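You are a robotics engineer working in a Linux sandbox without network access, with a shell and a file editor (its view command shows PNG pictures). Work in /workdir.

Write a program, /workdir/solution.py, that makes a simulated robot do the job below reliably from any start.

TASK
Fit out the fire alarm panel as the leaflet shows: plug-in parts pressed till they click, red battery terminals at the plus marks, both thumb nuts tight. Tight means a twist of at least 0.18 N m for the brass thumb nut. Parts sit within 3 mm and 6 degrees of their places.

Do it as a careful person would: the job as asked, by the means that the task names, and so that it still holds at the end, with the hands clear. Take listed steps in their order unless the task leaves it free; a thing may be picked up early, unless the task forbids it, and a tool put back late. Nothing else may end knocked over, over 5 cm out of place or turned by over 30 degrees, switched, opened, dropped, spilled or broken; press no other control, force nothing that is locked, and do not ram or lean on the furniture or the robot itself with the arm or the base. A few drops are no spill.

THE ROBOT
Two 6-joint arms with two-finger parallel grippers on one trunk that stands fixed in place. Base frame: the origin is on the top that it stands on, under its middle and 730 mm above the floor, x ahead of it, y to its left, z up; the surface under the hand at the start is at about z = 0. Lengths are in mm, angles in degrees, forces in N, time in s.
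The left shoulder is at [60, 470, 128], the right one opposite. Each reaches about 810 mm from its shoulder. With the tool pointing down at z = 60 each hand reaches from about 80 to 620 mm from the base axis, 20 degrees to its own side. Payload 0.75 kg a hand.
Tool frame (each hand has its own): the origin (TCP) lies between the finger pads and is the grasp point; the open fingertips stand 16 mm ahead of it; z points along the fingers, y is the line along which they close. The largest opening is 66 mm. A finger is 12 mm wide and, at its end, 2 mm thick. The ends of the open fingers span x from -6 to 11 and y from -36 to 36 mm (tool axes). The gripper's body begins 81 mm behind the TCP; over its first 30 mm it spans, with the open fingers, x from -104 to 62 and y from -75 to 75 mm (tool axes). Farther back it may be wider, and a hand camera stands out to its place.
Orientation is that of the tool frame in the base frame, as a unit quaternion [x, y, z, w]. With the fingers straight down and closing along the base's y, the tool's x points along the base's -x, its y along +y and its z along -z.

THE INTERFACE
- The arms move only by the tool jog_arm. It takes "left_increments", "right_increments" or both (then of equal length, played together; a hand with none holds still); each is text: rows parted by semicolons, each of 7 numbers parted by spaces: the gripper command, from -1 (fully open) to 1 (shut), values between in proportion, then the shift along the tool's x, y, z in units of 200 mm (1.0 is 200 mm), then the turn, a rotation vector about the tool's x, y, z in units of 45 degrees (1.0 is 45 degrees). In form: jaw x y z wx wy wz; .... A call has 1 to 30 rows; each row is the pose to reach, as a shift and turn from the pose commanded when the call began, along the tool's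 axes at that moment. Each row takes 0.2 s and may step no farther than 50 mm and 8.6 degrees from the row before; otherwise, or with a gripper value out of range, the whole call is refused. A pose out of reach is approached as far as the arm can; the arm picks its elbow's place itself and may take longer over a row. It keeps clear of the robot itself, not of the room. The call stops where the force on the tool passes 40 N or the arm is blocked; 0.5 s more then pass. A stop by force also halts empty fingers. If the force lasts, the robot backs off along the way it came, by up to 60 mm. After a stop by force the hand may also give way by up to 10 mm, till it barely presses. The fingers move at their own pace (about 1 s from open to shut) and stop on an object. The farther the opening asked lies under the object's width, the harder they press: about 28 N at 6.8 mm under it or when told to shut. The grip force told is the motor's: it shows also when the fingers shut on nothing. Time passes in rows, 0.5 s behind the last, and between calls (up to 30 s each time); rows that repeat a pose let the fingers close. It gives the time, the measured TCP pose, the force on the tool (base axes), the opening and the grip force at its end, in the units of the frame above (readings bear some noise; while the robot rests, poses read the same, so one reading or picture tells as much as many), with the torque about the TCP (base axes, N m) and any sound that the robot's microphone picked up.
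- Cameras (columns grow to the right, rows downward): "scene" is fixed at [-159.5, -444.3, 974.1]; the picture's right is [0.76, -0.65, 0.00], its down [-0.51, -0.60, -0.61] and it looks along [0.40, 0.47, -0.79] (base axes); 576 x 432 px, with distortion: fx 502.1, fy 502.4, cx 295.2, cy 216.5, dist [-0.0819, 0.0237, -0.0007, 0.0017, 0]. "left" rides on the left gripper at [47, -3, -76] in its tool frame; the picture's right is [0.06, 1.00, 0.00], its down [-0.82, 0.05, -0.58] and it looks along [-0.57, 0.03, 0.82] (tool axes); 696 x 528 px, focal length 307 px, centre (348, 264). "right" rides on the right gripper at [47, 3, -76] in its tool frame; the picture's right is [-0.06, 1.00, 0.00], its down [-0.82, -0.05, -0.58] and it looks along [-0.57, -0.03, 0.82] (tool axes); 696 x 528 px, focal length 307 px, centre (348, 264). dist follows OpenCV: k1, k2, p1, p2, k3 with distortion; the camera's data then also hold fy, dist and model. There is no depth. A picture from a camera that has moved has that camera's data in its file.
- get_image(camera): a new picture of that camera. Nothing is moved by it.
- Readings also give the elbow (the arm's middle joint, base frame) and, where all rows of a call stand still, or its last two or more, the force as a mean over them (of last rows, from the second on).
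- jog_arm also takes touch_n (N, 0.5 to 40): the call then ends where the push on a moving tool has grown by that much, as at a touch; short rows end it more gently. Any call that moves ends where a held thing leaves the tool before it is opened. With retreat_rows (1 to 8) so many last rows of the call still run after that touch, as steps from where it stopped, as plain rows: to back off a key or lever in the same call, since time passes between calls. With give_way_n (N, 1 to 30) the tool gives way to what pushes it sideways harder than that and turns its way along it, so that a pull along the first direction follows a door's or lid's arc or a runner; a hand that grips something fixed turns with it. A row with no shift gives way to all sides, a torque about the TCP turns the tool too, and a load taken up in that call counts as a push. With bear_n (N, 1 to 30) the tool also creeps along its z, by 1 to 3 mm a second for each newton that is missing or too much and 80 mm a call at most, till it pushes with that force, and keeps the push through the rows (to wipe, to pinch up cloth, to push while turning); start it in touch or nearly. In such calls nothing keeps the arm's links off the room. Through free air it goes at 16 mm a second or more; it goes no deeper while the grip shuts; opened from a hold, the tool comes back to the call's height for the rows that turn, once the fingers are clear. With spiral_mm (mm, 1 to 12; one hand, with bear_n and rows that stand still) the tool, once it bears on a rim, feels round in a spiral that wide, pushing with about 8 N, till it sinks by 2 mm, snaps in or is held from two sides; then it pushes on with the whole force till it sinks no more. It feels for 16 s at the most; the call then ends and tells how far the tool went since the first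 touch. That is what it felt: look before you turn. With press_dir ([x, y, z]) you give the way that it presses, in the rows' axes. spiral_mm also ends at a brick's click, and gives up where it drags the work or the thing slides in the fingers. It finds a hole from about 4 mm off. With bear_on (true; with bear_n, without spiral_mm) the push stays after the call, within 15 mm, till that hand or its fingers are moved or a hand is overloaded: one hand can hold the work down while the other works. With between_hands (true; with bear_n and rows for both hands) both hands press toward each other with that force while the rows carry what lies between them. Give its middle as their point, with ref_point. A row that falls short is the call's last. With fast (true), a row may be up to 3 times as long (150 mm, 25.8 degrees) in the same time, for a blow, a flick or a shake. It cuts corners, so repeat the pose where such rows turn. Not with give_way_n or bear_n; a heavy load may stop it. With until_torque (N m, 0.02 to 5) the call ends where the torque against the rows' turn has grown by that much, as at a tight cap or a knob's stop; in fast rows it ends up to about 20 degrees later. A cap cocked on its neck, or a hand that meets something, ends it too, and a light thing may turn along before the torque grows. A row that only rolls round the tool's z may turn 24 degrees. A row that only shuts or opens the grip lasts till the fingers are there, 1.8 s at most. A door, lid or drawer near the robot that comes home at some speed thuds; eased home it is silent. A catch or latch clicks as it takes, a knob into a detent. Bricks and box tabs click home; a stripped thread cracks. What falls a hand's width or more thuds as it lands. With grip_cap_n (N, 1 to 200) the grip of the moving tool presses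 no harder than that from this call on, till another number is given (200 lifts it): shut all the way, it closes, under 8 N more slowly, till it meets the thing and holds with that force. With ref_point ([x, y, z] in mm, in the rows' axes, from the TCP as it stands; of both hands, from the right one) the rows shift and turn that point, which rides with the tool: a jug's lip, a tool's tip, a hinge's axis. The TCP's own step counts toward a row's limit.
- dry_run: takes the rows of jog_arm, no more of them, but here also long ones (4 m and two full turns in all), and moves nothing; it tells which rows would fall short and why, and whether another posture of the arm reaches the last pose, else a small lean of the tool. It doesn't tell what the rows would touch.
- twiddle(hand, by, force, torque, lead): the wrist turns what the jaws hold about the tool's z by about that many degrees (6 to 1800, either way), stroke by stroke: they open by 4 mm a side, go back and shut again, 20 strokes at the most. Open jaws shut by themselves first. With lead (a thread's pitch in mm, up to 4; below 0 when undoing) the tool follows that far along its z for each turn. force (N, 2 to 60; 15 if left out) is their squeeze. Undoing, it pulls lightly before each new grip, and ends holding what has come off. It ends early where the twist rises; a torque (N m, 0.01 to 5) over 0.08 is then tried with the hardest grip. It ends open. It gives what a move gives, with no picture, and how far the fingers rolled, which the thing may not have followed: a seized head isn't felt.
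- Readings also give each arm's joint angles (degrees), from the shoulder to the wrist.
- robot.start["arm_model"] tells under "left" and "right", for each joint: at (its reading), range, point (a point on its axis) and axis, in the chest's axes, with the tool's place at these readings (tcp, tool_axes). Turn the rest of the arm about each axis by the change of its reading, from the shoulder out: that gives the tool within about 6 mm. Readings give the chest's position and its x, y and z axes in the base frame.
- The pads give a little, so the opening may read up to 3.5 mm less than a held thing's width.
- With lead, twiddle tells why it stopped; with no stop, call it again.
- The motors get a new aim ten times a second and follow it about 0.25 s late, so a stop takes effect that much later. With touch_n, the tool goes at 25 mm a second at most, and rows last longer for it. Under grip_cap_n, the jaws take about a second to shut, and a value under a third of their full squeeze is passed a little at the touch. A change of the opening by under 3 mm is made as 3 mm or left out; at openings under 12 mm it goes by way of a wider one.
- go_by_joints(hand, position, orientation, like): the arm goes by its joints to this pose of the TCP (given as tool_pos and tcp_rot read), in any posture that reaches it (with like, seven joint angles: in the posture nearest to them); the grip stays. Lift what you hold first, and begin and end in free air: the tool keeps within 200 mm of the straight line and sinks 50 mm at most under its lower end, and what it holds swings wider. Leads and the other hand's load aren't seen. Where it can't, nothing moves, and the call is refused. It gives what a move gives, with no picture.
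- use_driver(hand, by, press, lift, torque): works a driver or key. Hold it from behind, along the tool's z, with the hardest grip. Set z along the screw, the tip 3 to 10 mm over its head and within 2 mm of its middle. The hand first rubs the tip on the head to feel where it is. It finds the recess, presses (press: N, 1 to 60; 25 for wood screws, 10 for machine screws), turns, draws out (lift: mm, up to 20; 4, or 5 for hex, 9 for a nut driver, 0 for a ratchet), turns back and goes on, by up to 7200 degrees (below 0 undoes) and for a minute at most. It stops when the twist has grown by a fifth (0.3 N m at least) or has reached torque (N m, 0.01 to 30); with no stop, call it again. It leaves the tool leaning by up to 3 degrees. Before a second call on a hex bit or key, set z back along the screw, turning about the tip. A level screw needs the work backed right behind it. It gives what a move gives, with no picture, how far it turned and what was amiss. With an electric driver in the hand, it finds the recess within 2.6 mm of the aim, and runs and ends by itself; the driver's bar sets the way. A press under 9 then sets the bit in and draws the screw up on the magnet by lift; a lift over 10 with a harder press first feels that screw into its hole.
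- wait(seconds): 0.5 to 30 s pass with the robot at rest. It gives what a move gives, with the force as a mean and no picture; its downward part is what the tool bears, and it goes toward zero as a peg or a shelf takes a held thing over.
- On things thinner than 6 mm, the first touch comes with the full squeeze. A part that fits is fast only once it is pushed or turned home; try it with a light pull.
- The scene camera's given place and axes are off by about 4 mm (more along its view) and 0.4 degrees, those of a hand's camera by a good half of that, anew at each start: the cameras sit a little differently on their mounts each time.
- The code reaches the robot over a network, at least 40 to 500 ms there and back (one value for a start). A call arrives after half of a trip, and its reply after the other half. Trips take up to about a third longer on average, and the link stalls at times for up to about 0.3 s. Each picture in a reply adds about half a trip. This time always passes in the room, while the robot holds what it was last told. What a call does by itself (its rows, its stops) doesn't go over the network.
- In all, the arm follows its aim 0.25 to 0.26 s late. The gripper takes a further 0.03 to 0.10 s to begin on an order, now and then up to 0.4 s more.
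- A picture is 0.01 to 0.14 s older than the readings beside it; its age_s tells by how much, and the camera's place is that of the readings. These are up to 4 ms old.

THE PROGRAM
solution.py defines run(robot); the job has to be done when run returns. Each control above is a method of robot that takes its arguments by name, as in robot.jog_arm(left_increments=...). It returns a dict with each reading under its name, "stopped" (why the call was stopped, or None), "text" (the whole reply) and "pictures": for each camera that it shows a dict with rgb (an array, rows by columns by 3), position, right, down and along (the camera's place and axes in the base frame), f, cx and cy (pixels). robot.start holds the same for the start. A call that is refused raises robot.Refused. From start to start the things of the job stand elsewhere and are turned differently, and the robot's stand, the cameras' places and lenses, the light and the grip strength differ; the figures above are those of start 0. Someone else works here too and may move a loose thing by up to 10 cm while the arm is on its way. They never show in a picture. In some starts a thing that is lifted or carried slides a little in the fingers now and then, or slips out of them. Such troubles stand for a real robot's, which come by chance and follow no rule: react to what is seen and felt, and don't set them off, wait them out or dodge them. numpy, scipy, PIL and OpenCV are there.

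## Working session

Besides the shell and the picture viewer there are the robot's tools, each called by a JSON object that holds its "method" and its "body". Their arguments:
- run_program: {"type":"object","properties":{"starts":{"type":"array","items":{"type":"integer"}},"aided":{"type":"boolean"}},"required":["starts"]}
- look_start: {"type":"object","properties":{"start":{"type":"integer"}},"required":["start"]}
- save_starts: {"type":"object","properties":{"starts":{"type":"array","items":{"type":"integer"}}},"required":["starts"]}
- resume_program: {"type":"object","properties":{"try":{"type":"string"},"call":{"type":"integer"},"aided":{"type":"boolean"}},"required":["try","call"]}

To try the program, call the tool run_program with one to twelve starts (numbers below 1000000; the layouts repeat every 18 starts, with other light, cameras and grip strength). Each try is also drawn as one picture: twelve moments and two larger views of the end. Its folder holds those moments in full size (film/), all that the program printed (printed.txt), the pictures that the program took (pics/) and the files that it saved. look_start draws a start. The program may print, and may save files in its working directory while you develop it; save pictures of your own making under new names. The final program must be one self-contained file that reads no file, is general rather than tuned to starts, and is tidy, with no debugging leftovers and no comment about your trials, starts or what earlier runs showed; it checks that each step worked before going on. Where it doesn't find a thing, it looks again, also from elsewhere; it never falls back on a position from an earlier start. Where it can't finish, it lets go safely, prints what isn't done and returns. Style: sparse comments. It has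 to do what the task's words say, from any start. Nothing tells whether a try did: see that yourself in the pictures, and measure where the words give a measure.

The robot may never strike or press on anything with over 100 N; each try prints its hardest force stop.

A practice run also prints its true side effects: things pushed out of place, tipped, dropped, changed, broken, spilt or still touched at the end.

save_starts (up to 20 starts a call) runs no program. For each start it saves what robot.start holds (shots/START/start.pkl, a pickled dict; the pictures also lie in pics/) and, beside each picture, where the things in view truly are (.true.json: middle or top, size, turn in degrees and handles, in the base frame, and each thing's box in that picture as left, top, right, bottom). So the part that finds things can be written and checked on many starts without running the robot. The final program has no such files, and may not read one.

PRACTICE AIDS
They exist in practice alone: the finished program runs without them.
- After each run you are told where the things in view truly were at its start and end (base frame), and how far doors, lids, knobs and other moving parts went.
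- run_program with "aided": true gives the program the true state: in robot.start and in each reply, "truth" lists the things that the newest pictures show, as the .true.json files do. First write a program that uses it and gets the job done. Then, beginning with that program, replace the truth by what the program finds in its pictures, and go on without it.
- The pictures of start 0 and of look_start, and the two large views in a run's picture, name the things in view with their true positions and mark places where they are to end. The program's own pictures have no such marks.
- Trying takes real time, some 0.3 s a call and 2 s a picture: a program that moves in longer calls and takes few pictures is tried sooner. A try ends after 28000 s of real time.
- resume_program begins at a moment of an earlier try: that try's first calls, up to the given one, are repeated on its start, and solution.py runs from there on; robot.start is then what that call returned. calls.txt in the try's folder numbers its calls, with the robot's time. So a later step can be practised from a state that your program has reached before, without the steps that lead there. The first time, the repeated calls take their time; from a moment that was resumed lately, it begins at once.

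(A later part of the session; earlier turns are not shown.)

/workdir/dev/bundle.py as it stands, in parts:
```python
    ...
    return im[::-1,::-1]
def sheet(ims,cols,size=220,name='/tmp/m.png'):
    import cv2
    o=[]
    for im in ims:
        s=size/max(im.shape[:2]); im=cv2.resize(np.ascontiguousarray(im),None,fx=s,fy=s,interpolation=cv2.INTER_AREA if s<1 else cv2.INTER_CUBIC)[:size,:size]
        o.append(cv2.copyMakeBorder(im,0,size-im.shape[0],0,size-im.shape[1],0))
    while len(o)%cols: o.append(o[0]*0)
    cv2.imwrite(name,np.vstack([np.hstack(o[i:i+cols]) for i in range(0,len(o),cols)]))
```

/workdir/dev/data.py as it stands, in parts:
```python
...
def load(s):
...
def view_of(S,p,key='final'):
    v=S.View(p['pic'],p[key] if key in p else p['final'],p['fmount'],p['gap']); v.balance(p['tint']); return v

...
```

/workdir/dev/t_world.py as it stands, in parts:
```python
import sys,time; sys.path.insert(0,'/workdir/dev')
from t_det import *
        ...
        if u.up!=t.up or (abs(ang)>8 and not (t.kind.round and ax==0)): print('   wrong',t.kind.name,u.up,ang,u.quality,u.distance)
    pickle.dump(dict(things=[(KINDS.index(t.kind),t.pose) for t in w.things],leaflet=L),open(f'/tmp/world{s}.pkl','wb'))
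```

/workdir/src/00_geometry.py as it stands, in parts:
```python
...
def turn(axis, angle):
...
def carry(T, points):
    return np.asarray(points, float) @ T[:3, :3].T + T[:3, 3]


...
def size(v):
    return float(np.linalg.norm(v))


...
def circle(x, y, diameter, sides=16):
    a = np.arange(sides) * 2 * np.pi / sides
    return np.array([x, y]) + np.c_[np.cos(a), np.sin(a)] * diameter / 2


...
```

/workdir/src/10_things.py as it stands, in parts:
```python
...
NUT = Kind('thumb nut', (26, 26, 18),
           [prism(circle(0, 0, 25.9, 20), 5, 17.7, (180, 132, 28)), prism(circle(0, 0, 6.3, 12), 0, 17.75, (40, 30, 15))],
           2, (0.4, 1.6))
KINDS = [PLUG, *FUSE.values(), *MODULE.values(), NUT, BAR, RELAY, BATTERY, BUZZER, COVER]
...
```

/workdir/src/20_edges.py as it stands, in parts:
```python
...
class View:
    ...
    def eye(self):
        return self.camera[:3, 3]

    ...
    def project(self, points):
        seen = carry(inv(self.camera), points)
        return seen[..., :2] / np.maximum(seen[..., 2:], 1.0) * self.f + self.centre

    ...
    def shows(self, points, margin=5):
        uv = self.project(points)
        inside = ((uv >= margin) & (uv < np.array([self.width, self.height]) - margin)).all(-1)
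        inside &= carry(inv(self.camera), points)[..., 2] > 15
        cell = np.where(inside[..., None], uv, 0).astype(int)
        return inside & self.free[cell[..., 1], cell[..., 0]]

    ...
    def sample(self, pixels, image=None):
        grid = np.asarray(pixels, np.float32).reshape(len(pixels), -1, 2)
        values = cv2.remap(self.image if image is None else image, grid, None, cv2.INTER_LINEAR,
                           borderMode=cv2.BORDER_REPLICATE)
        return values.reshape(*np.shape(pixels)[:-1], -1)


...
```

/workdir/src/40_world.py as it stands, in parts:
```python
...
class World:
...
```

```bash
cd /workdir; mkdir -p /tmp/w; cp solution.py /tmp/w/; export OMP_NUM_THREADS=1 OPENBLAS_NUM_THREADS=1; (python3 dev/t_world.py 0 1 2 3 4 5 7 8 > /tmp/a.txt 2>&1 &) ; (python3 dev/t_world.py 9 10 11 12 13 14 15 16 17 > /tmp/b.txt 2>&1 &); sleep 575; cat /tmp/a.txt /tmp/b.txt
```

```text
0 leaflet [130. -24.] 0.8 2+56 s 152 missing [] extra []
1 leaflet [148.   0.] 0.0 2+63 s 175 missing ['thumb nut'] extra []
2 leaflet [134.  -2.] 1.5 1+71 s 174 missing [] extra [('relay', [(array([ 90., 281.]), np.float64(0.93)), (array([ -3., 169.]), np.float64(0.39)), (array([-208.,  311.]), np.float64(0.91))])]
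3 leaflet [148.   0.] 0.0 1+64 s 167 missing [] extra []
4 leaflet [122.  42.] 2.3 2+75 s 172 missing [] extra []
5 leaflet [148.   0.] 0.0 2+69 s 185 missing ['orange fuse'] extra []
   not found orange fuse [-293.1   248.97    6.  ]
7 leaflet [128. -30.] 0.8 1+63 s 174 missing ['thumb nut'] extra []
8 leaflet [148.  -2.] 0.8 2+72 s 203 missing ['fuse cover'] extra []
9 leaflet [148.   0.] 0.0 2+66 s 178 missing [] extra [('buzzer', [(array([ 95., 315.]), np.float64(0.87)), (array([  95., -200.]), np.float64(0.54))])]
10 leaflet [134. -66.] -0.8 2+68 s 178 missing ['fuse cover'] extra [('relay', [(array([  3., 250.]), np.float64(0.9)), (array([ -2., 169.]), np.float64(0.35)), (array([-292.,   85.]), np.float64(0.94))])]
11 leaflet [128. -12.] 2.3 2+71 s 178 missing ['thumb nut'] extra []
   wrong terminal plug (0, 0, 1) 3.0 0.6742475005424284 262.12113054970314
12 leaflet [132.  -4.] -0.8 2+54 s 174 missing [] extra []
13 leaflet [126.  24.] -2.3 1+56 s 124 missing [] extra [('relay', [(array([-42., 334.]), np.float64(0.88)), (array([ -3., 168.]), np.float64(0.34)), (array([-319.,  118.]), np.float64(0.73))])]
14 leaflet [148.   0.] 0.0 2+54 s 145 missing [] extra [('relay', [(array([178., 265.]), np.float64(0.93)), (array([ -7., 166.]), np.float64(0.42)), (array([-310.,  331.]), np.float64(0.81))])]
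15 leaflet [140.  34.] -0.8 1+64 s 179 missing [] extra []
16 leaflet [128.  28.] 3.7 1+69 s 169 missing ['battery'] extra []
   not found battery [ -66.84 -413.32   26.  ]
17 leaflet [96. 60.] -5.2 1+57 s 158 missing ['thumb nut'] extra []
```

```bash
cd /workdir; ls src /tmp/world*.pkl | tr '\n' ' '; pgrep -fa t_world
cat > /tmp/v.py <<'E'
import sys; sys.path.insert(0,'/workdir/dev')
from t_det import *
# top-down mosaics with found things
ims=[]
for s in map(int,sys.argv[1:]):
    D=load(s); W=pickle.load(open(f'/tmp/world{s}.pkl','rb')); k=0.5
    gx,gy=np.meshgrid(np.arange(340,-440,-1/k),np.arange(560,-500,-1/k),indexing='ij'); P=np.stack([gx,gy,gx*0+8],-1)
    out=np.zeros(P.shape); best=np.zeros(P.shape[:2])
    for p in D['pics']:
        v=view_of(S,p,'seen'); w=v.shows(P)*(v.eye[2]/np.linalg.norm(P-v.eye,axis=2))**2/np.linalg.norm(P-v.eye,axis=2)**0.5
        m=w>best; out[m]=v.sample(v.project(P))[m]; best[m]=w[m]
    im=np.ascontiguousarray(np.clip(out[...,::-1]*1.2,0,255).astype(np.uint8)); px=lambda q:(int((560-q[1])*k),int((340-q[0])*k))
    for ki,T in W['things']: cv2.circle(im,px(carry(T,KINDS[ki].centre)),int(size(KINDS[ki].extent)/2*k)+3,(255,0,255),1)
    a,b=carry(W['leaflet'],[[0,-210,0],[0,210,0]]); cv2.line(im,px(a),px(b),(0,255,255),1); cv2.putText(im,str(s),(5,20),0,.7,(0,255,255),2); ims.append(im)
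cv2.imwrite('/tmp/m.png',np.vstack([np.hstack(ims[i:i+3]) for i in range(0,len(ims),3)]))
E
python3 /tmp/v.py 1 5 7 8 9 10 11 16 17
```

```text
/tmp/world0.pkl /tmp/world1.pkl /tmp/world10.pkl /tmp/world11.pkl /tmp/world12.pkl /tmp/world13.pkl /tmp/world14.pkl /tmp/world15.pkl /tmp/world16.pkl /tmp/world17.pkl /tmp/world2.pkl /tmp/world3.pkl /tmp/world4.pkl /tmp/world5.pkl /tmp/world6.pkl /tmp/world7.pkl /tmp/world8.pkl /tmp/world9.pkl  src: 00_geometry.py 10_things.py 20_edges.py 25_detect.py 30_arm.py 40_world.py 60_setup.py 
```

View /tmp/m.png

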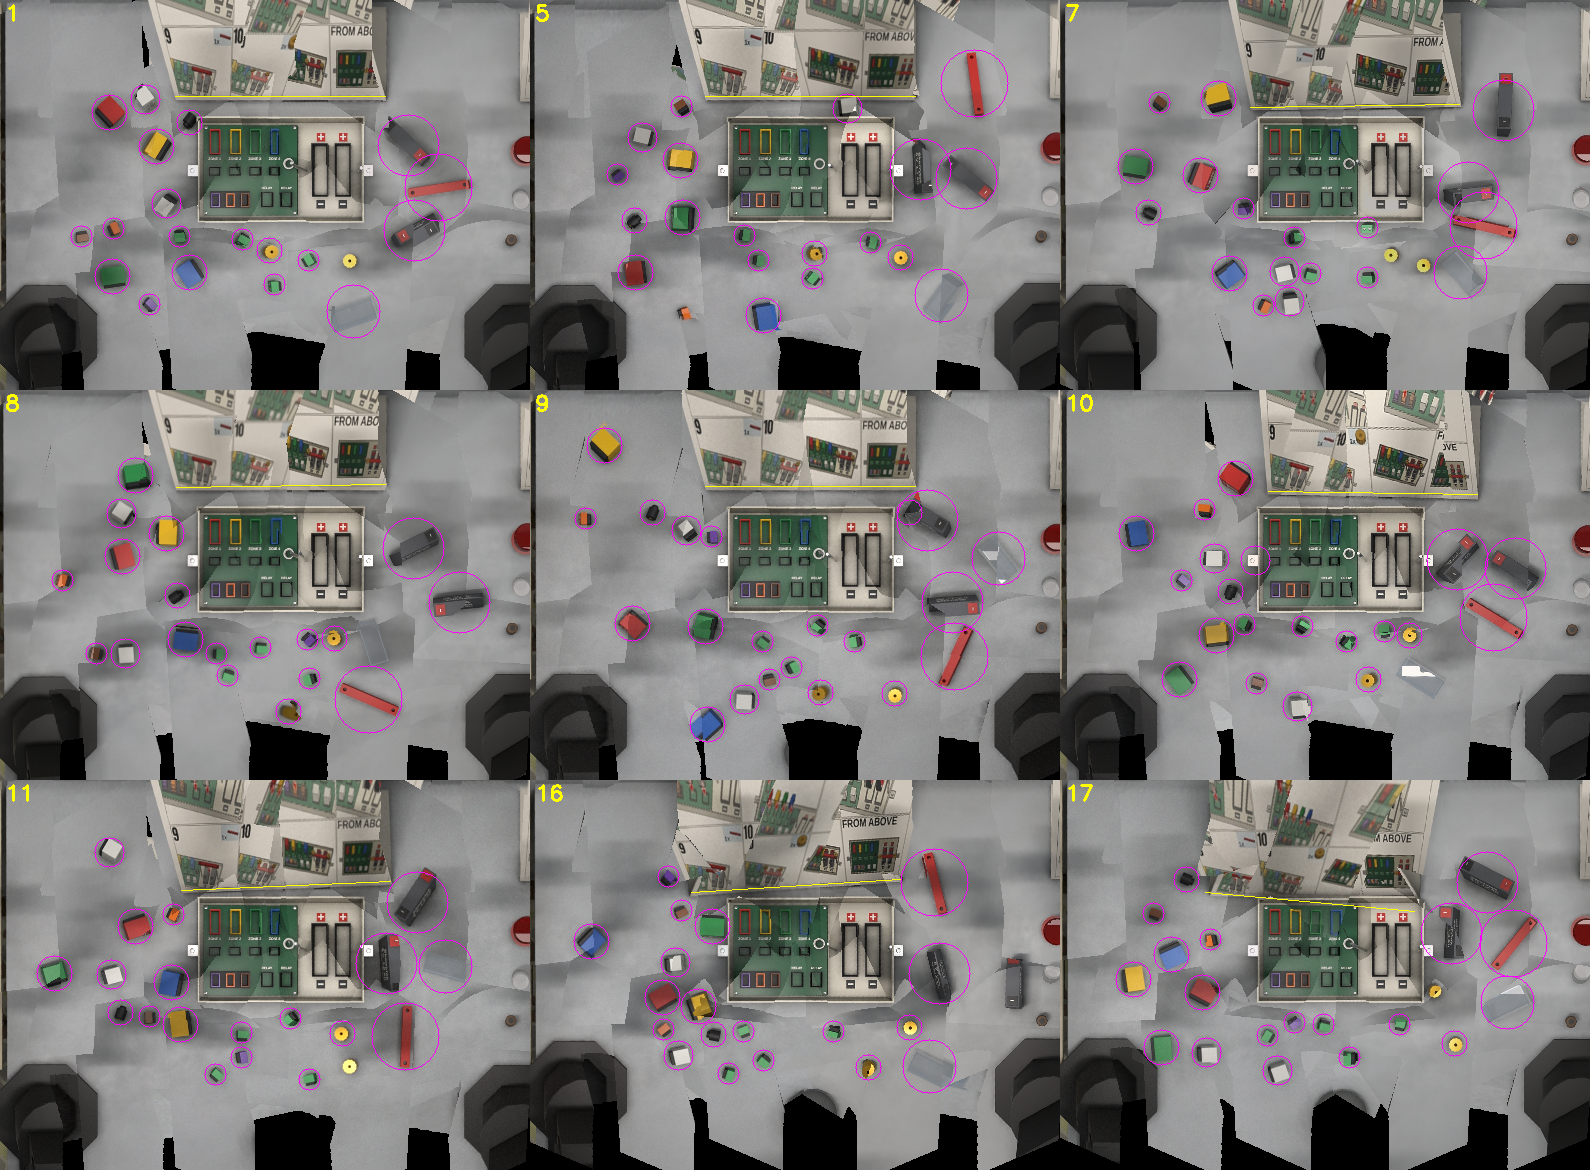

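```bash
cd /workdir; cat > /tmp/v.py <<'E'
import sys; sys.path.insert(0,'/workdir/dev')
from t_det import *
D=load(17); W=pickle.load(open('/tmp/world17.pkl','rb')); ims=[]
for i in (1,2,7,8,10,19):
    v=view_of(S,D['pics'][i],'seen'); im=np.ascontiguousarray(np.clip(v.image[...,::-1],0,255).astype(np.uint8))
    F=W['leaflet']@turn('y',30); c=carry(F,[[0,-210,297],[0,-210,0],[0,210,0],[0,210,297]])
    for a,b in zip(c,c[1:]):
        for p in v.project(np.linspace(a,b,40)): cv2.circle(im,tuple(np.clip(p,-999,999).astype(int)),1,(0,255,255),-1)
    ims.append(im[::-1,::-1])
im=np.vstack([np.hstack(ims[:3]),np.hstack(ims[3:])]); cv2.imwrite('/tmp/m.png',cv2.resize(im,None,fx=.7,fy=.7,interpolation=cv2.INTER_AREA))
# nut colours
for s in (1,7,11,17,0,4):
    D=load(s); W=pickle.load(open(f'/tmp/world{s}.pkl','rb')); P=[carry(T,[[8,0,17.7],[-8,0,17.7],[0,8,17.7],[0,-8,17.7]]) for k,T in W['things'] if KINDS[k] is NUT]
    for p in D['pics']:
        v=view_of(S,p,'seen')
        for q in P:
            if v.shows(q).all() and size(v.eye-q[0])<400: print(s,np.median(v.sample(v.project(q),v.even),0).round(),end='; ')
    print()
E
python3 /tmp/v.py
```

```text
1 [174. 136.  47.]; 1 [113.  84.  27.]; 1 [98. 74. 23.]; 1 [103.  78.  26.]; 1 [190. 151.  54.]; 1 [137. 105.  36.]; 

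11 [166. 126.  39.]; 11 [141. 104.  30.]; 11 [131.  97.  29.]; 11 [258. 201.  67.]; 
17 [142. 109.  36.]; 17 [117.  88.  27.]; 17 [205. 180.  82.]; 
0 [119.  89.  26.]; 0 [131.  98.  30.]; 0 [75. 56. 16.]; 0 [114.  85.  25.]; 0 [167. 130.  41.]; 0 [105.  79.  23.]; 0 [146. 110.  34.]; 0 [136. 102.  32.]; 0 [169. 130.  43.]; 0 [147. 111.  35.]; 0 [160. 122.  38.]; 
4 [107.  82.  28.]; 4 [99. 75. 23.]; 4 [154. 119.  38.]; 4 [95. 72. 21.]; 4 [132.  99.  32.]; 4 [89. 67. 21.]; 4 [123.  95.  35.]; 4 [100.  77.  27.]; 4 [218. 172.  59.]; 4 [212. 168.  58.]; 
```

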